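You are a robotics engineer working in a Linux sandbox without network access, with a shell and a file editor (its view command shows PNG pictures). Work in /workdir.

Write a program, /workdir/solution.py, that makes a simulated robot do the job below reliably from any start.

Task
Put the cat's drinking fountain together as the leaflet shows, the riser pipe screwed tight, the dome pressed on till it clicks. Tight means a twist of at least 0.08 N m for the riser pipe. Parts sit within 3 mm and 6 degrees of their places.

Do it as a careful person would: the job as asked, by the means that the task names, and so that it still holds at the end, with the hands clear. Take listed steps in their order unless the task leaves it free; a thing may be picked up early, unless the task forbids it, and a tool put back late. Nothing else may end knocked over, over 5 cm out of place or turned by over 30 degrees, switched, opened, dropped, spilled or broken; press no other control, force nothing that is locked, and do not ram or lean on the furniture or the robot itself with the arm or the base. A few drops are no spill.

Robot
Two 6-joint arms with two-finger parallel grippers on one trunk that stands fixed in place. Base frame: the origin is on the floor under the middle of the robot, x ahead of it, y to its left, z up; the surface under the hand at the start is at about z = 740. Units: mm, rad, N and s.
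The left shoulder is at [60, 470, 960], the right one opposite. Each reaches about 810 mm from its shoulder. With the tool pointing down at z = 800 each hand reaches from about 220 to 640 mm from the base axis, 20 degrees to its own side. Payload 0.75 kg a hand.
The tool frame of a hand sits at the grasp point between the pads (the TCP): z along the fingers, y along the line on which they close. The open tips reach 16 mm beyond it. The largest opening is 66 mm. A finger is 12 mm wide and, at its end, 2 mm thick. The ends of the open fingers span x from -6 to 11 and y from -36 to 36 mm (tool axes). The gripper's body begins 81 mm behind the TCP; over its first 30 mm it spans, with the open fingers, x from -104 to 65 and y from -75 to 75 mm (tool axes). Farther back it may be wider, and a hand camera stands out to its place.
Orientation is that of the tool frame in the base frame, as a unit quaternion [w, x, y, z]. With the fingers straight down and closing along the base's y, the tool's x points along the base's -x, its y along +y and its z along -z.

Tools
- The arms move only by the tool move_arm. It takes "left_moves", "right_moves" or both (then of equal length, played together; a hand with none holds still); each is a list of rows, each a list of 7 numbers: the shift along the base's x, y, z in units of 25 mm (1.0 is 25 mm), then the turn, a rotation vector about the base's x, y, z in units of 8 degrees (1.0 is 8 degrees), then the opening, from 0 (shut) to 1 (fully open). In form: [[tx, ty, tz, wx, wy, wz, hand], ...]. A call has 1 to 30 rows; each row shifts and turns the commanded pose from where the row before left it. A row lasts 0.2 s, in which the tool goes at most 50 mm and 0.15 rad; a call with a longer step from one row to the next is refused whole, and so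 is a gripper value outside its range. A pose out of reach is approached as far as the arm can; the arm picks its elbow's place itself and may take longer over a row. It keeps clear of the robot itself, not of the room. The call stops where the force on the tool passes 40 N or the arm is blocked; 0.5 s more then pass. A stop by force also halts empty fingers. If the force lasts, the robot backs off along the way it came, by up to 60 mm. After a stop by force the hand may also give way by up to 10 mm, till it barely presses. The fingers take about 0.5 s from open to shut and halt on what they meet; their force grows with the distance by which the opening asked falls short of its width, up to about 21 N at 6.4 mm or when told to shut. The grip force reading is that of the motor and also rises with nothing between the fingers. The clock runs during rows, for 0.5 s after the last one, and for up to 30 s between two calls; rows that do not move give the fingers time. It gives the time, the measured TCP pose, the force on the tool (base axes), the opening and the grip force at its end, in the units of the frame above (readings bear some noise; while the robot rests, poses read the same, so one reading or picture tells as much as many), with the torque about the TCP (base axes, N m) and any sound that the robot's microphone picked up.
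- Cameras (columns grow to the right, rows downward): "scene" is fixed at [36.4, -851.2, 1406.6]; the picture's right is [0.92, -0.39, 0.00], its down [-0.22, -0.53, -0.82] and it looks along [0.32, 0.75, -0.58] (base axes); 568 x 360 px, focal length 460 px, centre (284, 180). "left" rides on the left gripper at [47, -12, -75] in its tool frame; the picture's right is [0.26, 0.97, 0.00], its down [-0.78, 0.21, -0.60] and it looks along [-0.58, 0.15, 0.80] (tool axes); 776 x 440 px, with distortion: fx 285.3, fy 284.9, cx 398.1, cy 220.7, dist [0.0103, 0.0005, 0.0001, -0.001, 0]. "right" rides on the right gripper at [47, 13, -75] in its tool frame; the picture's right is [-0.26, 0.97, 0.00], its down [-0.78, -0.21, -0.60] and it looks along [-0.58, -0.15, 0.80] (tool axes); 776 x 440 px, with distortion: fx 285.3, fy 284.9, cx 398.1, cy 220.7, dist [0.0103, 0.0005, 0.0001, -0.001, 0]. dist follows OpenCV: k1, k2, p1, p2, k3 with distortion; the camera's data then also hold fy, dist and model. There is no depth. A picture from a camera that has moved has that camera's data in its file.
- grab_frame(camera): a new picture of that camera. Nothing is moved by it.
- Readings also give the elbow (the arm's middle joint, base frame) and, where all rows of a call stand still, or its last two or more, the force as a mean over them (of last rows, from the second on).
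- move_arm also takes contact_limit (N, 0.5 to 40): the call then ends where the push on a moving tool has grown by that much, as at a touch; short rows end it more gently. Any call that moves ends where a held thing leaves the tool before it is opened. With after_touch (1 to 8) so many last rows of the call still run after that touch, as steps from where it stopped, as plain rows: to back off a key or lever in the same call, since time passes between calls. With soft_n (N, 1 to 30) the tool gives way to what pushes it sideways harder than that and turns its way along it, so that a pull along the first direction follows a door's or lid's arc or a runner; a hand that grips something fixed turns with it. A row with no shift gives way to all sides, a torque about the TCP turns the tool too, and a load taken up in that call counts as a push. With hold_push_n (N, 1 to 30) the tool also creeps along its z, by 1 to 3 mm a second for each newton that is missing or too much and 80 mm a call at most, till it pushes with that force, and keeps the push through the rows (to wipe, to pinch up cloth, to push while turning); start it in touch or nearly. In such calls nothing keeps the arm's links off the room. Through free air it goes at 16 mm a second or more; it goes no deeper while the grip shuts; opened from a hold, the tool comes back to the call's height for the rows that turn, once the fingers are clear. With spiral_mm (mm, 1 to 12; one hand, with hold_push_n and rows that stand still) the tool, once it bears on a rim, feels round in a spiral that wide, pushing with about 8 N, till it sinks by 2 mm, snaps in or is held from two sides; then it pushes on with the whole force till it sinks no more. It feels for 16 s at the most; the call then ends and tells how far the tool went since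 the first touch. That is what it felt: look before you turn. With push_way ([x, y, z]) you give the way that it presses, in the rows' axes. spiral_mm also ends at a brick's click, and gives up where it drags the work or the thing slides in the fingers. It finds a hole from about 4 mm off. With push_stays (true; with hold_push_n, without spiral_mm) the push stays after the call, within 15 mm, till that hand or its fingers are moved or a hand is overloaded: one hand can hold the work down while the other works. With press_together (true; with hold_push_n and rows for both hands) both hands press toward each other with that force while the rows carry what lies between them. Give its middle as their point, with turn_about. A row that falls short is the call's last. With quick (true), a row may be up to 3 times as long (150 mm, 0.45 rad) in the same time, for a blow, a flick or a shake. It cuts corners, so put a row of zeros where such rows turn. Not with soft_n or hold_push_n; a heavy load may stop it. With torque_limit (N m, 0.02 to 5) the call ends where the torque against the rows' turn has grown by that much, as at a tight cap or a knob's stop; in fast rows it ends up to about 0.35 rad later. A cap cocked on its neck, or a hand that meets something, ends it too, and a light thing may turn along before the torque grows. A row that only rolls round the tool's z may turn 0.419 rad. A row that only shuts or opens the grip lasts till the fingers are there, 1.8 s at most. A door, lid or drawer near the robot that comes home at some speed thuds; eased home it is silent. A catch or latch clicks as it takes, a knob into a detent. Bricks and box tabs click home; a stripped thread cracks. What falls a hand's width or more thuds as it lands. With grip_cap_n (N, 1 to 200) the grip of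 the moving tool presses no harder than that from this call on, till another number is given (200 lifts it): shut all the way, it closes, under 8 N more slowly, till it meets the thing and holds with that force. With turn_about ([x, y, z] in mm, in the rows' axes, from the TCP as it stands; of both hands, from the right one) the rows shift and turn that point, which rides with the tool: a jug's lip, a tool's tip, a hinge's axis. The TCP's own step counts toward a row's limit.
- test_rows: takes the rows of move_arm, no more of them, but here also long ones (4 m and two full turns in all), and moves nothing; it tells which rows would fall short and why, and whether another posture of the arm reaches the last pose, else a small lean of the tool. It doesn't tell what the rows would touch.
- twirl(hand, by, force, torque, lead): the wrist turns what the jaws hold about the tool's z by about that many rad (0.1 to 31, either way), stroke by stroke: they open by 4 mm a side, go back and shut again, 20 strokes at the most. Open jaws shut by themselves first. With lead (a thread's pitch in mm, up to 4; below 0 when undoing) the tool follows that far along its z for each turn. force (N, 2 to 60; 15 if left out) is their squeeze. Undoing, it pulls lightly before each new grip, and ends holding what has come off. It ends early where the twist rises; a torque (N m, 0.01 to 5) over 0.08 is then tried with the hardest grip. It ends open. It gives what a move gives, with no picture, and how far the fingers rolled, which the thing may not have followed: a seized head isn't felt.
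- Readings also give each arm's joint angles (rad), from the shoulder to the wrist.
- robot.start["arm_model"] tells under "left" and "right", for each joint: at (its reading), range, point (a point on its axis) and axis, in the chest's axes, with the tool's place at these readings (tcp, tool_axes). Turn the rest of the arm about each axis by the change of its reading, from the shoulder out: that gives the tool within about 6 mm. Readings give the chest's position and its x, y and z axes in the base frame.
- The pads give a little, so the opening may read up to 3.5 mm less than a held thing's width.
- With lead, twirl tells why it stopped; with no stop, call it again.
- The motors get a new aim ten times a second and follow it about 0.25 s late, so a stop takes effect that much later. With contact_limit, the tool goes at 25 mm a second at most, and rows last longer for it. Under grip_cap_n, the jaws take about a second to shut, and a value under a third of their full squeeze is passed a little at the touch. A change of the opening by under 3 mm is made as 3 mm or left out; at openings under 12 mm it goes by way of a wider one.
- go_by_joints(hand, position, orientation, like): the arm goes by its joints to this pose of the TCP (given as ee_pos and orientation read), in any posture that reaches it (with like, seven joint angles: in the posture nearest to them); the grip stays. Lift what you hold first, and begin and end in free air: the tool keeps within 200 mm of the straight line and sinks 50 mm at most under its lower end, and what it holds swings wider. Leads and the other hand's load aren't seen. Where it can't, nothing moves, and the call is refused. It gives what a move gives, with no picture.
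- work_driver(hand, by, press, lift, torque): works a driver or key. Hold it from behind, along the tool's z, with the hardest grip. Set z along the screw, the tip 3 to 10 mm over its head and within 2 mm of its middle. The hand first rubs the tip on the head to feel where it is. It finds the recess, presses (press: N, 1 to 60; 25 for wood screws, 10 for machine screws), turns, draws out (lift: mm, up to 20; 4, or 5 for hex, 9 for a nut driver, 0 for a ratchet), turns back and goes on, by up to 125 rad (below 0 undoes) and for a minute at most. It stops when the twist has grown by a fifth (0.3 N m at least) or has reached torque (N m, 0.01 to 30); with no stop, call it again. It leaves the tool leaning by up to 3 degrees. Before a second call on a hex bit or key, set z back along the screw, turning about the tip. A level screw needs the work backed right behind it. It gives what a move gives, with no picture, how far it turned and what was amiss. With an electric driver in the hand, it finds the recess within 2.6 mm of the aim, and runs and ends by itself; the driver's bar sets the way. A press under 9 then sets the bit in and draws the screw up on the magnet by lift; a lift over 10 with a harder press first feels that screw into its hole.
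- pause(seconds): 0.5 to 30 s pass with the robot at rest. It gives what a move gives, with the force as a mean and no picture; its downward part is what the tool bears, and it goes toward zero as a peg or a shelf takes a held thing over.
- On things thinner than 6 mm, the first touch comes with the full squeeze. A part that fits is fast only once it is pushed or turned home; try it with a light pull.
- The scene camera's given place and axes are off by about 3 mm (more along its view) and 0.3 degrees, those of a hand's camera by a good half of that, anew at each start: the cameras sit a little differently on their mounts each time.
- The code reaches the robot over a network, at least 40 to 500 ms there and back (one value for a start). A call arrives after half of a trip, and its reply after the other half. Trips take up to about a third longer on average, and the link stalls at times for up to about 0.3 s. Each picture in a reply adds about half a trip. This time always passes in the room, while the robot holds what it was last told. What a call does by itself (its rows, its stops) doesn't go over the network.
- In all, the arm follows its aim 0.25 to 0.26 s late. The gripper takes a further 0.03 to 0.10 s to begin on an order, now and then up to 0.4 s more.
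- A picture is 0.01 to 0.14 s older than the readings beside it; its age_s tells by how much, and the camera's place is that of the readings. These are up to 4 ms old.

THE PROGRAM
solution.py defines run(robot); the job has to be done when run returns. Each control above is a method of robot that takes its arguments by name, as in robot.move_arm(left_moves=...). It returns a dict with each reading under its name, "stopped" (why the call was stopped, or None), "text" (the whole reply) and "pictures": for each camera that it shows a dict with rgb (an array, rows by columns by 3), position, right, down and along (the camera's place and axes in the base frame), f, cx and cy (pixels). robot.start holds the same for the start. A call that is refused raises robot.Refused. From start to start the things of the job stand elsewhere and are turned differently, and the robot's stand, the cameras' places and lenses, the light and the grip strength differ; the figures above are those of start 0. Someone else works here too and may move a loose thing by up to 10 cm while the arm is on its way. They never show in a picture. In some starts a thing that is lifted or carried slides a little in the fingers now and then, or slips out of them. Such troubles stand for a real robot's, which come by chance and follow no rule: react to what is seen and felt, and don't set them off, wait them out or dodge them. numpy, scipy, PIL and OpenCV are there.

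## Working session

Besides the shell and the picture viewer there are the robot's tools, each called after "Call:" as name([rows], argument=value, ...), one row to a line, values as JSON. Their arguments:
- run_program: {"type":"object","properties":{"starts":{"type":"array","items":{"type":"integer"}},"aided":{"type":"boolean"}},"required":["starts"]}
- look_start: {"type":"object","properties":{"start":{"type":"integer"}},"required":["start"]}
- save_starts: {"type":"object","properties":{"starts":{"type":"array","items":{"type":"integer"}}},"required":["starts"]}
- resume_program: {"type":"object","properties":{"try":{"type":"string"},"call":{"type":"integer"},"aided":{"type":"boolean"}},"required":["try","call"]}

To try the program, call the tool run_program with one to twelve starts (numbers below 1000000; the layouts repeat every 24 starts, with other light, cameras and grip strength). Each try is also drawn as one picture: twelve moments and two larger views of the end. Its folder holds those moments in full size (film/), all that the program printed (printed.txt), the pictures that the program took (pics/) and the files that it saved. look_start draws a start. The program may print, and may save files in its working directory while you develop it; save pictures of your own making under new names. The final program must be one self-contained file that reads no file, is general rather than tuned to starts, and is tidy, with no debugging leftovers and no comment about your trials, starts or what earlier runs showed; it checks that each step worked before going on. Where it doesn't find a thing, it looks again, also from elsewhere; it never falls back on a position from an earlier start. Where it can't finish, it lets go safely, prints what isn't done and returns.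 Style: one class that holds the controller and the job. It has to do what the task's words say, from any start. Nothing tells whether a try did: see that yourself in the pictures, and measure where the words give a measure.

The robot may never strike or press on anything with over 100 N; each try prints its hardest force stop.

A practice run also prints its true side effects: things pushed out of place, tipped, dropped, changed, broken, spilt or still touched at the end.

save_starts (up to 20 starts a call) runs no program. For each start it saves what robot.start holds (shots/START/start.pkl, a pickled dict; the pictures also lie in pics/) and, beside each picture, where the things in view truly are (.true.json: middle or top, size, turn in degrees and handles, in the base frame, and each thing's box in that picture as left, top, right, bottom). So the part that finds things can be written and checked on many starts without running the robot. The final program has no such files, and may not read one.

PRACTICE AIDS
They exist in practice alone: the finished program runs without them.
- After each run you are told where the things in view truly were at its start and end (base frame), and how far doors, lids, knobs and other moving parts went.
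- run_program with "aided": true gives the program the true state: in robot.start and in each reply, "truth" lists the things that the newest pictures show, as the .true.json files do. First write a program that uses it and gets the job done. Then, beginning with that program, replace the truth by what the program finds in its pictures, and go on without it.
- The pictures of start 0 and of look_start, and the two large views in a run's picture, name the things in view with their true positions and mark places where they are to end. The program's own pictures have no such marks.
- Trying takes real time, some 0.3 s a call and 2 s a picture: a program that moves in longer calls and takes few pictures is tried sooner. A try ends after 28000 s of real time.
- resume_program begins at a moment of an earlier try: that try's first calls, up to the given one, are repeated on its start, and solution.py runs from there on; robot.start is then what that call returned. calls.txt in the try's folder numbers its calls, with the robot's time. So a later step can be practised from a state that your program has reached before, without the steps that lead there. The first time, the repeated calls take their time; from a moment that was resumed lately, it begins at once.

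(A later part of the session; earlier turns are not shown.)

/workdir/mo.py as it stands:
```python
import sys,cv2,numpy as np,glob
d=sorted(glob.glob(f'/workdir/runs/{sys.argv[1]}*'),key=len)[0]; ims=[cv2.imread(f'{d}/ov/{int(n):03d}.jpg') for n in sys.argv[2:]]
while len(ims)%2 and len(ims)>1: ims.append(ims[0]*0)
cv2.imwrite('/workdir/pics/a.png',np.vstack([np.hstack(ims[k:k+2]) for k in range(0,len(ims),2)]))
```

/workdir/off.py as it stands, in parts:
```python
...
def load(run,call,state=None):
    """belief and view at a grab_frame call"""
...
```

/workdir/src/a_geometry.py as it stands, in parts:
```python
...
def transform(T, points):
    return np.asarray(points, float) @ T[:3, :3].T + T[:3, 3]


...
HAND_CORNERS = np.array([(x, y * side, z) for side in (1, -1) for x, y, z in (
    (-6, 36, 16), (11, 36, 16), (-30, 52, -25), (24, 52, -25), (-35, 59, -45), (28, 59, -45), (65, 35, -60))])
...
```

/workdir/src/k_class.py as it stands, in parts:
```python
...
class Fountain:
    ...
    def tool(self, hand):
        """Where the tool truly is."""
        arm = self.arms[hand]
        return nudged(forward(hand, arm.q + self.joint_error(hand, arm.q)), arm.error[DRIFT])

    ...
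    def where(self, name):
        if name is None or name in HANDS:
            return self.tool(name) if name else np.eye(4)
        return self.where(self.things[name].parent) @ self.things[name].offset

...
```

```bash
cd /workdir; export OMP_NUM_THREADS=1; awk '/=== foam 1/,/=== foam 2/' runs/041_start57/log.txt | grep -v truth | cut -c1-165 | sed -n '2p;28,62p'; python mo.py 041_start57 166 171
```

```text
   plan foam 1 left cost 21 lean 0.0 seat [34.5  0.   6. ] 3.14 room 8.3 5.0
EXP foam 1 1 h 2.0 tilt 0 belief [ 1.4 -1.3  1.9 -0.1 -0.2  0.1] 27.3
   [154] left at [307.  -25.  804.8] miss [ 0.8  0.2 -0.  -0.2 -0.  -0. ] gap 27.3 F [1.9, -2.1, 2.4] t 358.0 
   [155] left saw basin:80/0.78 foam 1:40/1.00 pump:134/0.92 S 2 cam [ 0.  -0.   0.1 -0.  -0.  -0. ]
    tuck foam 1 9 0
   [156] left at [304.4 -19.4 791.5] miss [-0.4 -0.3 -0.8  0.2  0.1 -0.3] gap 27.3 F [3.5, -8.5, -3.8] t 362.1 
   [157] left saw basin:55/0.78 foam 1:19/1.00 pump:174/1.00 S 1 cam [ 0.  -0.1  0.3  0.   0.  -0. ]
   [158] left at [304.4 -20.8 788.1] miss [-0.3 -1.9  5.5 -0.6 -0.1 -0.1] gap 27.2 F [-1.1, 0.7, 7.6] t 365.3 
   [159] left at [304.5 -19.4 788.2] miss [ 0.4 -3.6  5.6 -1.  -0.3 -0.1] gap 27.2 F [1.7, -6.1, 9.2] t 367.7 
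   [160] left at [305.3 -24.5 784.6] miss [-0.7  0.4  4.3 -0.4 -0.  -0. ] gap 27.2 F [-4.3, 9.2, 6.6] t 371.3 
   [161] left at [305.7 -25.8 784.2] miss [-0.3 -0.9  9.  -0.4 -0.2 -0.1] gap 27.2 F [-7.7, 12.9, 10.5] t 373.8 
   [162] left saw basin:54/0.85 foam 1:19/1.00 S 1 cam [-0.1  0.   0.4  0.  -0.   0. ]
      foam 1 off seat [-0.1 -1.3  8.7 -0.5 -0.3  0.2]
   [163] left at [306.6 -27.1 791.5] miss [ 0.7 -0.8  1.  -0.3 -0.3 -0.1] gap 27.3 F [2.5, -4.7, -3.8] t 376.9 
    tuck foam 1 9 1
   [164] left at [304.6 -19.8 792.7] miss [-0.3 -0.5  0.3  0.2  0.1 -0.2] gap 27.3 F [4.6, -7.8, -3.4] t 380.0 
   [165] left saw basin:55/0.76 foam 1:19/1.00 pump:179/0.94 S 2 cam [-0.1  0.1  0.2  0.  -0.  -0. ]
   [166] left at [305.1 -21.5 788. ] miss [ 0.1 -2.3  5.4 -0.7 -0.2 -0.1] gap 27.2 F [0.0, -1.8, 7.4] t 383.3 
   [167] left at [304.7 -19.4 788. ] miss [ 0.2 -3.3  5.4 -0.9 -0.2 -0. ] gap 27.2 F [2.4, -5.4, 7.4] t 385.7 
   [168] left at [305.7 -25.3 784.6] miss [-0.6  0.   4.4 -0.4  0.  -0. ] gap 27.2 F [-4.8, 9.3, 6.1] t 389.4 
   [169] left at [306.  -26.5 784.4] miss [-0.2 -1.3  9.2 -0.6 -0.2 -0. ] gap 27.3 F [-3.7, 7.2, 10.7] t 391.9 
   [170] left saw basin:55/0.73 foam 1:20/0.95 S 0 cam [-0.1 -0.   0.2 -0.   0.   0. ]
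      foam 1 off seat [ 0.  -2.2  8.6 -0.5 -0.2  0. ]
   [171] left at [305.4 -27.9 791.8] miss [-0.9 -0.8  1.5 -0.2  0.  -0.1] gap 27.3 F [-0.3, -1.9, -2.8] t 394.9 
    tuck foam 1 9 2
   [172] left at [305.1 -19.  792.9] miss [-0.1  0.2  0.7  0.1 -0.2 -0.1] gap 27.3 F [4.0, -8.2, -3.7] t 398.2 
   [173] left saw basin:56/0.77 foam 1:19/1.00 pump:168/0.92 S 1 cam [-0.   0.2  0.1 -0.  -0.  -0. ]
   [174] left at [305.7 -21.9 788.1] miss [ 0.4 -2.5  5.5 -0.8 -0.1  0. ] gap 27.2 F [-5.4, 7.3, 7.0] t 401.6 
   [175] left at [305.1 -19.  788.2] miss [ 0.4 -2.8  5.6 -1.  -0.3  0.1] gap 27.2 F [-0.3, -3.2, 5.5] t 404.0 
   [176] left at [306.3 -25.5 784.7] miss [-0.3 -0.1  4.4 -0.3  0.   0. ] gap 27.2 F [-4.1, 9.3, 5.9] t 407.6 
   [177] left at [306.8 -26.5 777.4] miss [ 0.3 -1.1  2.2 -0.2  0.1  0. ] gap 27.3 F [-0.9, 2.5, 2.4] t 410.0 
   [178] left saw basin:45/0.84 foam 1:19/1.00 pump:183/0.96 S 3 cam [-0.  -0.  -0.2 -0.1 -0.  -0. ]
      foam 1 off seat [ 0.7 -2.1  1.1 -0.2  0.  -0. ]
   [179] left at [306.9 -26.3 776.1] miss [ 0.5 -1.2  3.4 -0.5 -0.2  0. ] gap 27.3 F [1.2, -3.6, 4.8] t 412.9 
   [180] left grip 39.5 gap 39.3 0.1
   [181] left at [306.4 -25.6 821.3] miss [-0.9  0.3  0.3 -0.3 -0.  -0.1] gap 39.3 F [-0.1, 0.8, -3.7] t 417.5 [ WARN:0@0.011] global loadsave.cpp:275 findDecoder imread_('/workdir/runs/041_start57/ov/166.jpg'): can't open/read file: check file path/integrity
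[ WARN:0@0.011] global loadsave.cpp:275 findDecoder imread_('/workdir/runs/041_start57/ov/171.jpg'): can't open/read file: check file path/integrity
Traceback (most recent call last):
  File "/workdir/mo.py", line 4, in <module>
    cv2.imwrite('/workdir/pics/a.png',np.vstack([np.hstack(ims[k:k+2]) for k in range(0,len(ims),2)]))
    ~~~~~~~~~~~^^^^^^^^^^^^^^^^^^^^^^^^^^^^^^^^^^^^^^^^^^^^^^^^^^^^^^^^^^^^^^^^^^^^^^^^^^^^^^^^^^^^^^^
cv2.error: OpenCV(4.12.0) :-1: error: (-5:Bad argument) in function 'imwrite'
> Overload resolution failed:
>  - img data type = object is not supported
>  - Expected Ptr<cv::UMat> for argument 'img'
```

```bash
cd /workdir; export OMP_NUM_THREADS=1; sed -n 108,118p src/a_geometry.py; cat > t24.py <<'E'
from off import *
st,log=pickle.load(open('/workdir/runs/041_start58/log.pkl','rb'))
for n,name,k,r in log:
    if name=='move_arm' and 182<=n<=194:
        rows=np.array(k['left_moves']); print(n,'sum',rows[:,:3].sum(0)*25,rows[:,3:6].sum(0)*8,'first',rows[0,:3]*25,r['left_ee_pos'],r['left_contact_force'],r['left_wrist_torque'],r['stopped'])
        if n in (184,191): print([l for l in r['text'].split('\n') if not l.startswith(('left_','right_','truth','chest'))])
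for c in (183,190,192):
    f,v=load('041_start58',c); a=f.arms['left']; print(c,'tool',f.tool('left')[:3,3],'aim',a.aim[:3,3],'lead',a.lead[:,0]*1000,'foam',f.things['foam 2'].offset[:3,3],'basin',f.where('basin')[:3,3])
    print(transform(a.aim,HAND_CORNERS).round())
E
python t24.py 2>&1 | cut -c1-420 | head -60
```

```text
JOINT_LOW = np.array([-2.9, -1.7, .62, -1.5, .3, -2.9])
JOINT_HIGH = np.array([2.9, 1.15, 2.7, 1.5, 2.1, 2.9])
SAG = np.array([0, 2.3, 1.8, 7, 7, 0]) / 1000               # rad per N m of weight
COMPLIANCE = np.array([9, 9.5, 10, 7, 25, 73]) / 1000       # rad per N m in the force readings
SLACK = np.array([4.5, 12, 9, 2.7, 2.4, 6.5]) / 1000        # lead of the command at which a joint slips
SCATTER = np.array([2.5, 3, 5, 3, 4, 4]) / 1000             # how far from its aim a joint comes to rest
BASE_FRONT, BASE_TOP = 180., 835.
HAND_CORNERS = np.array([(x, y * side, z) for side in (1, -1) for x, y, z in (
    (-6, 36, 16), (11, 36, 16), (-30, 52, -25), (24, 52, -25), (-35, 59, -45), (28, 59, -45), (65, 35, -60))])
USUAL_LOAD = np.array([0, 7.5, 3.8, 0, 0, 0])

182 sum [-8.9  4.3 -8.3] [-10.  -12.3  -0. ] first [-2.7  0.8 -3.5] [275.3, -0.3, 796.7] [1.5, -5.8, -1.3] [0.17, 0.1, -0.04] None
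184 sum [ -4.8   5.7 -26.1] [-2.7 -3.9  0.1] first [-0.2 -0.7  0.4] [272.7, -0.7, 796.9] [0.0, 0.4, 7.5] [0.99, 1.19, 0.0] None
['clock: 333.8', "left hand out of reach, approached as far as the arm can: row 7 (row 7: the arm would meet the robot's body; short by 17.0 mm and 0.017 rad)", "left joints allow a turn about the tool's z of: [0.873, -5.236]"]
185 sum [ -6.4  10.4 -15.1] [ 1.2 -0.1  0. ] first [-1.3  3.8 -0.6] [272.8, 1.3, 797.0] [2.0, -4.0, 6.0] [0.9, 1.0, 0.07] None
186 sum [18.5 -7.1  3.4] [10.4 11.7  0.9] first [10.2 -6.6 18.1] [283.7, -4.1, 799.5] [-4.3, 7.2, 2.2] [-0.08, -0.04, 0.08] None
187 sum [ 1.3  1.1 -6.1] [-0.2 -0.1  0. ] first [ 1.5 -1.2 14.6] [283.3, -6.2, 796.5] [-3.0, 2.1, 5.1] [0.22, 0.04, 0.1] None
189 sum [  1.2 -11.7  56.6] [-1.2 -0.4  0.8] first [  1.4 -12.5  36.5] [288.5, -11.7, 834.3] [1.0, 0.0, -4.1] [-0.09, -0.08, -0.02] None
191 sum [-16.6  11.8 -26.7] [-10.1 -11.4  -0.8] first [ 1.9 -3.2 14.5] [279.6, -2.7, 818.4] [3.2, -6.7, -1.9] [0.01, -0.03, -0.03] None
['clock: 348.0', "left joints allow a turn about the tool's z of: [0.873, -5.236]"]
193 sum [-11.    8.1 -44.9] [ 1.7  0.8 -1.3] first [ -1.3   1.8 -11.6] [275.9, -2.3, 810.0] [-2.9, 5.7, 14.3] [0.21, -0.05, 0.11] None
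194 sum [-9.3 -1.  -1.7] [-1.3 -0.2 -0.7] first [  1.3 -11.2  25.9] [267.7, -5.0, 807.8] [1.6, -0.7, 8.8] [0.1, -0.23, 0.06] None
183 tool [279.   15.5 792.7] aim [279.8  -4.1 815. ] lead [ 12.7  -7.5   7.7 -15.4  -5.4  13.5] foam [ 2.1 -0.5 31.5] basin [313.8  -9.  739.9]
[[256. -33. 800.]
 [268. -43. 807.]
 [218. -18. 828.]
 [255. -49. 850.]
 [204. -14. 844.]
 [248. -51. 871.]
 [285. -50. 898.]
 [304.  21. 796.]
 [316.  12. 803.]
 [286.  60. 822.]
 [324.  29. 845.]
 [282.  75. 838.]
 [326.  38. 864.]
 [331.   3. 895.]]
190 tool [289.4   3.1 831.6] aim [287.1 -15.5 838.4] lead [0. 0. 0. 0. 0. 0.] foam [-0.9 -0.4 31. ] basin [313.9  -9.  739.9]
[[262. -42. 823.]
 [275. -53. 827.]
 [227. -32. 857.]
 [267. -65. 871.]
 [215. -30. 876.]
 [263. -69. 891.]
 [303. -71. 914.]
 [308.  13. 820.]
 [321.   2. 824.]
 [294.  48. 853.]
 [334.  14. 866.]
 [291.  60. 871.]
 [338.  21. 887.]
 [348. -17. 911.]]
192 tool [285.3  13.3 814.3] aim [279.5  -7.8 832.2] lead [0. 0. 0. 0. 0. 0.] foam [-0.6 -0.2 31.1] basin [313.9  -9.  739.9]
[[258. -38. 817.]
 [270. -47. 826.]
 [217. -23. 841.]
 [254. -52. 868.]
 [202. -18. 857.]
 [245. -52. 888.]
 [280. -48. 918.]
 [304.  17. 814.]
 [316.   8. 822.]
 [283.  57. 836.]
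 [320.  28. 863.]
 [277.  72. 851.]
 [320.  39. 882.]
 [325.   6. 915.]]
```

```bash
cd /workdir; ls runs/041_start58/film | tr '\n' ' '; OMP_NUM_THREADS=1 python - <<'E'
import glob
from PIL import Image
fs=sorted(glob.glob('/workdir/runs/041_start58/film/*'))
ims=[Image.open(f).convert('RGB') for f in fs if 'scene' in f or True][5:9]
print([i.size for i in ims])
w,h=ims[0].size
o=Image.new('RGB',(2*w,2*h))
for k,i in enumerate(ims): o.paste(i,(k%2*w,k//2*h))
o.thumbnail((1400,1400)); o.save('/workdir/pics/a.png')
E
```

```text
00_0s.png 01_35s.png 02_60s.png 03_105s.png 04_132s.png 05_165s.png 06_206s.png 07_259s.png 08_324s.png 09_452s.png 10_560s.png 11_660s.png [(640, 400), (640, 400), (640, 400), (640, 400)]
```

View /workdir/pics/a.png

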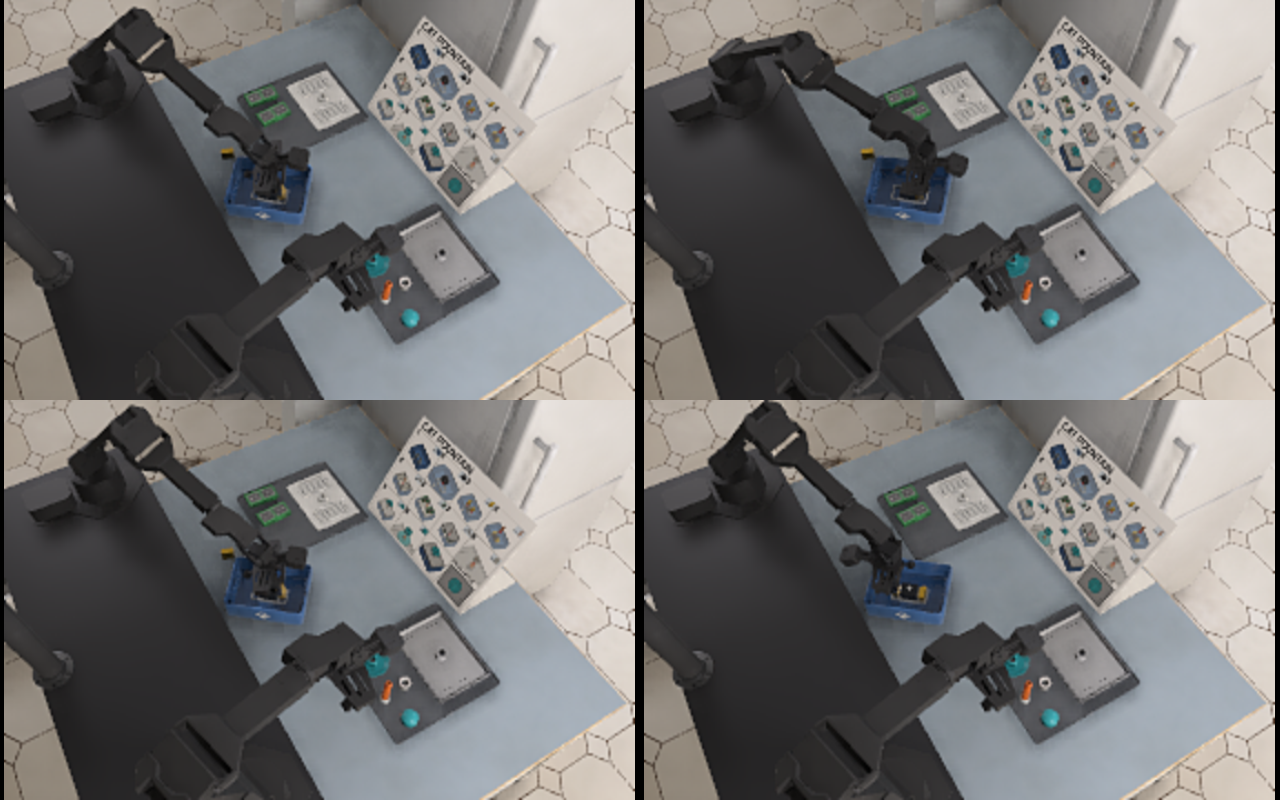

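```bash
cd /workdir; ls; wc -l src/*
```

```text
audit.py
ba.py
ba2.py
base_ex.py
build.py
data.py
dev.py
dev1.py
e1.py
ed.py
ed1.py
ev.py
fs.py
gs.py
kin.py
mo.py
mont.py
off.py
old
par.json
pg.py
pics
rep.sh
runs
shapes.py
shots
solution.py
src
start0
sub.py
summ.py
summ.txt
sv.py
t1.py
t10.py
t11.py
t12.py
t13.py
t14.py
t15.py
t16.py
t17.py
t18.py
t19.py
t2.py
t20.py
t21.py
t22.py
t23.py
t24.py
t3.py
t4.py
t5.py
t6.py
t7.py
t8.py
t9.py
tr.pkl
tt.py
tw.sh
util.py
vis.py
zo.py
  175 src/a_geometry.py
  149 src/b_shapes.py
  252 src/c_vision.py
  332 src/k_class.py
  131 src/m_motion.py
  152 src/p_job.py
  287 src/q_parts.py
   34 src/z_run.py
 1512 total
```

```bash
cd /workdir; cat src/q_parts.py
```

```text
    # ------------------------------------------------------------------------------------------- parts

    def plan_grip(self, name):
        """The easiest hand, hold and seat for a part that leave the fingers room at both ends."""
        thing = self.things[name]
        task, start, base = thing.task, self.where(name), self.where(thing.task.on)
        taken = [self.things[other].seat[:3, 3] for other in self.done if self.things[other].task is task]
        seats = [upright(*place, turn) for place in task.seats if not any(np.allclose(place, other) for other in taken)
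                 for turn in (ROUND[::2] if thing.shape.is_round else (0, np.pi))]
        ways = []
        for hand, yaw, lean in product(HANDS, task.yaws, task.leans):
            grip = upright(0, 0, thing.higher, yaw) @ pointing_down(task.hold, 0, lean) @ pose(-PAD)
            if self.reaches(hand, start @ grip, .03) and self.reaches(hand, raised(start @ grip, 25), .01):
                q = self.joints_for(hand, start @ grip)
                for seat in seats:
                    if all(self.reaches(hand, raised(base @ seat @ grip, h), .03) for h in (0, task.gates[0].height + 20)):
                        r = self.joints_for(hand, base @ seat @ grip)
                        cost = (60 * abs(lean - task.leans[0]) + 20 * (lean < task.leans[0])
                                + sum(3 * abs(joints[5]) + 10 * abs(joints[3]) + 10 / joints[2] for joints in (q, r)))
                        ways.append(Record(cost=cost, hand=hand, grip=grip, seat=seat))
        best = None
        for way in sorted(ways, key=lambda way: way.cost):
            if best and way.cost > best.cost:
                break
            room = self.room(start @ way.grip, task.width + 8, [name])
            way.opening = task.width + np.clip(2 * room, 8, 16)
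            way.cost += 8 * max(0, 5 - min(room, self.room(base @ way.seat @ way.grip, task.width + 6, [name])))
            if not best or way.cost < best.cost:
                best = way
        if not best:
            raise InterruptedError(f"I can't reach the {name}")
        return best

    def look_ahead(self, name):
        """Sights the work with the empty hand, if the other hand saw it last or the part will hide the pipe."""
        way = self.plan_grip(name)
        if way.hand != self.witness:
            self.loosen('basin', [5, 5, 0, 0, 0, .02])
        elif name not in TRAYS.values():
            return
        self.things[name].seat, self.arms[way.hand].opening = way.seat, FULL_OPENING
        T = self.seat(name, self.things[name].task.gates[0].height + 10) @ way.grip
        for height in (903, 940, 970):
            self.travel(way.hand, within_reach(way.hand, raised(T, height - T[2, 3])))
            if self.sight(way.hand, 'pipe' if 'pipe' in self.done else 'basin'):
                return
        self.forget('basin')
        self.find('basin')
        self.draw_basin_near()

    def pick(self, name):
        """Takes a part up and sees how it lies in the fingers; gives the hand, or None if that failed."""
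        thing = self.things[name]
        self.find(name)
        self.look_ahead(name)
        self.witness = None
        way = self.approach(name, self.plan_grip)
        hand, thing.seat = way.hand, way.seat
        if not self.take_hold(name, way, thing.task.width - thing.task.give, thing.task.force):
            if self.arms[hand].gap > thing.task.width:
                thing.higher = 2.5 - thing.higher
            self.let_go(hand, way.opening)
            return None
        held = inverse(self.tool(hand)) @ self.where(name)
        held[1, 3] = 0
        if name == 'pipe' and not self.known('socket'):
            self.attach('socket', None, self.where(name), np.zeros(6))
        thing.home = self.where(name) if thing.parent is None else thing.home
        self.attach(name, hand, self.tool(hand) @ held, [1, 1, 1, .015, .015, .015])
        self.move(hand, within_reach(hand, raised(self.tool(hand), 25), 592), step=8, free=False)
        self.move(hand, within_reach(hand, raised(self.tool(hand), 30)), step=15)
        self.sight(hand, name)
        return hand

    def seat(self, name, height=0.):
        """Where a part belongs, or so far above it; what goes over the pipe follows the pipe."""
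        thing = self.things[name]
        T = raised(self.where(thing.task.on) @ thing.seat, height)
        if thing.shape.bore:
            pipe = self.where('pipe')
            T[:2, 3] = transform(pipe, (0, 0, min(T[2, 3] - pipe[2, 3], 95)))[:2]
        return T

    def offset_from_seat(self, name):
        T = self.where(name)
        height = T[2, 3] - self.seat(name)[2, 3]
        return difference(T, self.seat(name, height)) + [0, 0, height, 0, 0, 0]

    def holding(self, name, height, aside=(0, 0)):
        """The tool's pose that has a held part so far above its seat."""
        return pose((*aside, 0)) @ self.seat(name, height) @ inverse(self.things[name].offset)

    def line_up(self, hand, name, height, aside):
        """Holds a part over its seat, by sight."""
        for _ in range(4):
            self.move(hand, self.holding(name, height, aside), step=6)
            self.loosen(name, .6 * SLIP_SPREAD)
            self.sight(hand, name)
            miss = self.offset_from_seat(name)
            if np.linalg.norm(miss[:2] - aside) < 1.5 and np.linalg.norm(miss[3:]) < .015:
                break

    def tipped(self, name, gate, side, height, inset=0., share=1.):
        """The tool's pose that has a held part's corner on that side lowest, so far above its place and inward of it."""
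        corner = np.r_[side * gate.corner, 0]
        turn = share * np.r_[(side * gate.tilt)[::-1] * [-1, 1], 0]
        T = self.seat(name, height) @ pose(corner - inset * np.r_[side, 0], rot(turn)) @ pose(-corner)
        return T @ inverse(self.things[name].offset)

    def tuck(self, hand, name, gate, attempt):
        """Dips one corner of a held part into a close fit, slides it up to the side and rights it."""
        def ease(side):
            T = self.tipped(name, gate, side, gate.height, gate.inset)
            return (min(self.room(T, self.arms[hand].gap, [name]), 3) + 10 * self.reaches(hand, T, .03)
                    + self.joints_for(hand, T)[2] + .03 * (seat[:2, 3] @ seat[:2, :2] @ side))

        seat = self.things[name].seat
        side = sorted(np.sign(gate.corner) * list(product((1, -1), repeat=2)), key=ease)[-1 - attempt % 2]
        push = 1.4 * np.sign(gate.inset) * self.seat(name)[:3, :2] @ side
        low = gate.height - gate.dip
        self.settle(hand, self.tipped(name, gate, side, gate.height + 6, gate.inset))
        self.watch(hand, name)
        self.move(hand, self.tipped(name, gate, side, low, gate.inset), step=3, free=False)
        self.move(hand, self.tipped(name, gate, side, low), step=2, free=False, push=push)
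        self.move(hand, self.tipped(name, gate, side, low - .5, 0, 0), step=5, free=False, push=push)

    def watch(self, hand, name):
        """Sees how a held part lies now, and where the basin stands."""
        self.loosen(name, SLIP_SPREAD)
        self.loosen('basin', [.3, .3, 0, 0, 0, .003])
        return self.sight(hand, name)

    def lower_past(self, hand, name, gate):
        """Gets a held part past a height at which it may catch."""
        for attempt, way in enumerate([(0, 0), (0, 0), (1, 0), (-1, 0), (0, 1), (0, -1)]):
            aside = gate.play * self.seat(name)[:2, :2] @ way
            if gate.inset:
                self.tuck(hand, name, gate, attempt)
            else:
                self.line_up(hand, name, gate.height + (gate.back - 1 if attempt else 5), aside)
            self.move(hand, self.holding(name, max(gate.past - 6, -3), aside), step=3, free=False)
            self.watch(hand, name)
            miss = self.offset_from_seat(name)
            if miss[2] + max(0, np.linalg.norm(miss[:2]) - 3) < gate.past:
                return True
            self.move(hand, raised(self.tool(hand), gate.back), step=3, free=False)
        return False

    def put(self, hand, name):
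        """Carries a held part over and lowers it onto its seat."""
        gates = self.things[name].task.gates
        self.travel(hand, self.holding(name, gates[0].height + 20))
        self.watch(hand, name)
        if name not in TRAYS.values() and not set(self.seen) & set(self.done):
            return False
        if not all(self.lower_past(hand, name, gate) for gate in gates):
            return False
        if name != 'pipe':
            self.move(hand, self.holding(name, -3), step=4, free=False)
        return True

    def twist(self, hand, pads, rolls, load=0.):
        """Rolls the hand about its pads on to these angles, bearing down; gives the mean of the twist read at each."""
        readings = []
        for roll in rolls:
            goal = raised(pads, -roll * PITCH / 6.28 - .6 * load) @ upright(0, 0, 0, roll) @ pose(-PAD)
            self.move(hand, goal, step=20, free=False, push=(0, 0, -load))
            readings.append(-self.tool(hand)[:3, 2] @ self.reply[hand + '_wrist_torque'])
        return np.mean(readings)

    def wind_back(self, hand):
        """Brings the open fingers round the pipe with the wrist turned back; gives the pose at which the pads are to grip."""
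        self.grip(hand, 40)
        for _ in range(3):
            pads = pointing_down(transform(self.where('pipe'), TASKS['pipe'].hold))
            pads = pads @ upright(0, 0, 0, -2.4 - self.joints_for(hand, pads @ pose((0, 0, -PAD[2])))[5])
            self.move(hand, pads @ upright(0, 0, 0, -.4) @ pose(-PAD))
            self.loosen('pipe', [.3, .3, 1, .01, .01, 0])
            if not self.sight(hand, 'pipe'):
                return None
            miss = transform(self.where('pipe'), TASKS['pipe'].hold) - transform(self.tool(hand), PAD)
            if (np.abs(miss) < (2, 2, 3)).all():
                break
        return pads

    def screw(self, hand):
        """Turns the pipe till two strokes have found it tight, in a grip that slips before the thread would strip."""
        pipe = self.where('pipe')
        if self.held_by(hand):
            self.twist(hand, self.holding('pipe', 3) @ pose(PAD), [1, 2], BEARING)
        self.attach('pipe', 'pump', pipe, [1, 1, 1, .02, .02, .02])
        steps, friction, force, tight = .1 * np.arange(1, 6), [], 16, 0
        for _ in range(10):
            pads = self.wind_back(hand)
            if pads is None:
                return False
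            friction.append(self.twist(hand, pads, steps[::2] - .5))
            self.grip(hand, 0, force)
            axis = transform(self.where('basin'), (0, 0, 120))[:2]
            pads[:3, 3] = *(axis + np.clip(pads[:2, 3] - axis, -1, 1)), transform(self.tool(hand), PAD)[2]
            for roll in takewhile(lambda _: self.arms[hand].gap > 13, np.arange(1, 5) * 1.15):
                if self.twist(hand, pads, [roll], BEARING) > np.mean(friction) + .07:
                    twist = self.twist(hand, pads, roll + steps, BEARING) - np.mean(friction)
                    tight += twist > TIGHT + .025
                    if twist > TIGHT:
                        force += 2
                        break
            if tight == 2:
                return True
        return False

    def press(self, hand, name):
        """Presses on the dome with the shut fingertips, harder and harder, till it clicks."""
        yaw = yaw_of(self.tool(hand)) + np.pi
        touch = pointing_down(transform(self.where(name), (0, 0, 22)), yaw) @ pose((-PAD[0], 0, -TIP))
        self.arms[hand].opening = 0
        self.move(hand, raised(touch, 15), step=8)
        self.move(hand, raised(touch, 4), step=4)
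        self.move(hand, touch, step=3, free=False)
        for force in (10, 16, 21, 26, 30, 30):
            if not self.clicked:
                self.take_readings(self.robot.move_arm(**{hand + '_moves': [[0] * 7] * 8}, hold_push_n=force))
        self.move(hand, raised(touch, 50), step=8)

    def release(self, hand, name):
        thing = self.things[name]
        self.attach(name, thing.task.on, self.where(name), [1, 1, 1, .02, .02, .02])
        self.loosen('basin', [.5, .5, 0, 0, 0, .004])
        if thing.shape.bore:
            self.loosen('pipe', [.3, .3, .1, .01, .01, 0])
        self.let_go(hand, min(thing.task.width + 7, FULL_OPENING))

    def put_back(self, hand, name):
        """Stands a held part where it was taken from."""
        thing = self.things[name]
        self.travel(hand, raised(thing.home @ inverse(thing.offset), 20))
        self.watch(hand, name)
        self.move(hand, raised(thing.home @ inverse(thing.offset), -2), step=4, free=False)
        self.attach(name, None, thing.home, [2, 2, .3, .002, .002, .03])
        self.let_go(hand, min(thing.task.width + 12, FULL_OPENING))

    def seated(self, hand, name):
        """Whether a part that was let go is seen in its place."""
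        self.arms[hand].opening = FULL_OPENING
        for rise in (25, 40):
            self.move(hand, within_reach(hand, raised(self.tool(hand), rise)))
            if self.sight(hand, name):
                thing, miss, self.witness = self.things[name], self.offset_from_seat(name), hand
                if (np.linalg.norm(miss[:2]) < 2.8 and -6 < miss[2] < 3 + 2 * (name in ('pump', 'dome'))
                        and np.linalg.norm(miss[3:]) < min(.1, 2 / thing.shape.radius)
                        and (self.seen[name] > .8 or 'foam' not in name)):
                    self.attach(name, thing.parent, raised(self.where(name), -miss[2]), [.7, .7, .2, .01, .01, .01])
                    return True
                self.loosen(name, [1, 1, 1, .02, .02, .02])
        return False

    def fit_in(self, name):
        """One go at a part, from where it lies to its place; tells whether it is fitted."""
        if name == 'pipe' and self.things[name].parent == 'pump' and np.abs(self.offset_from_seat(name)[:3]).max() < 6:
            hand = self.approach(name, self.plan_grip).hand
        else:
            hand = self.pick(name)
            if not hand:
                return False
            self.clicked = False
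            if not self.put(hand, name):
                self.put_back(hand, name)
                return False
        tight = name != 'pipe' or self.screw(hand)
        self.release(hand, name)
        if not self.seated(hand, name):
            return False
        if name == 'dome' and not self.clicked:
            self.press(hand, name)
            return self.seated(hand, name) and self.clicked
        return tight

    def install(self, name):
        for _ in range(4):
            try:
                if self.fit_in(name):
                    return
            except InterruptedError as setback:
                print(setback)
                self.forget(name)
        raise RuntimeError(f"I can't fit the {name}")
```

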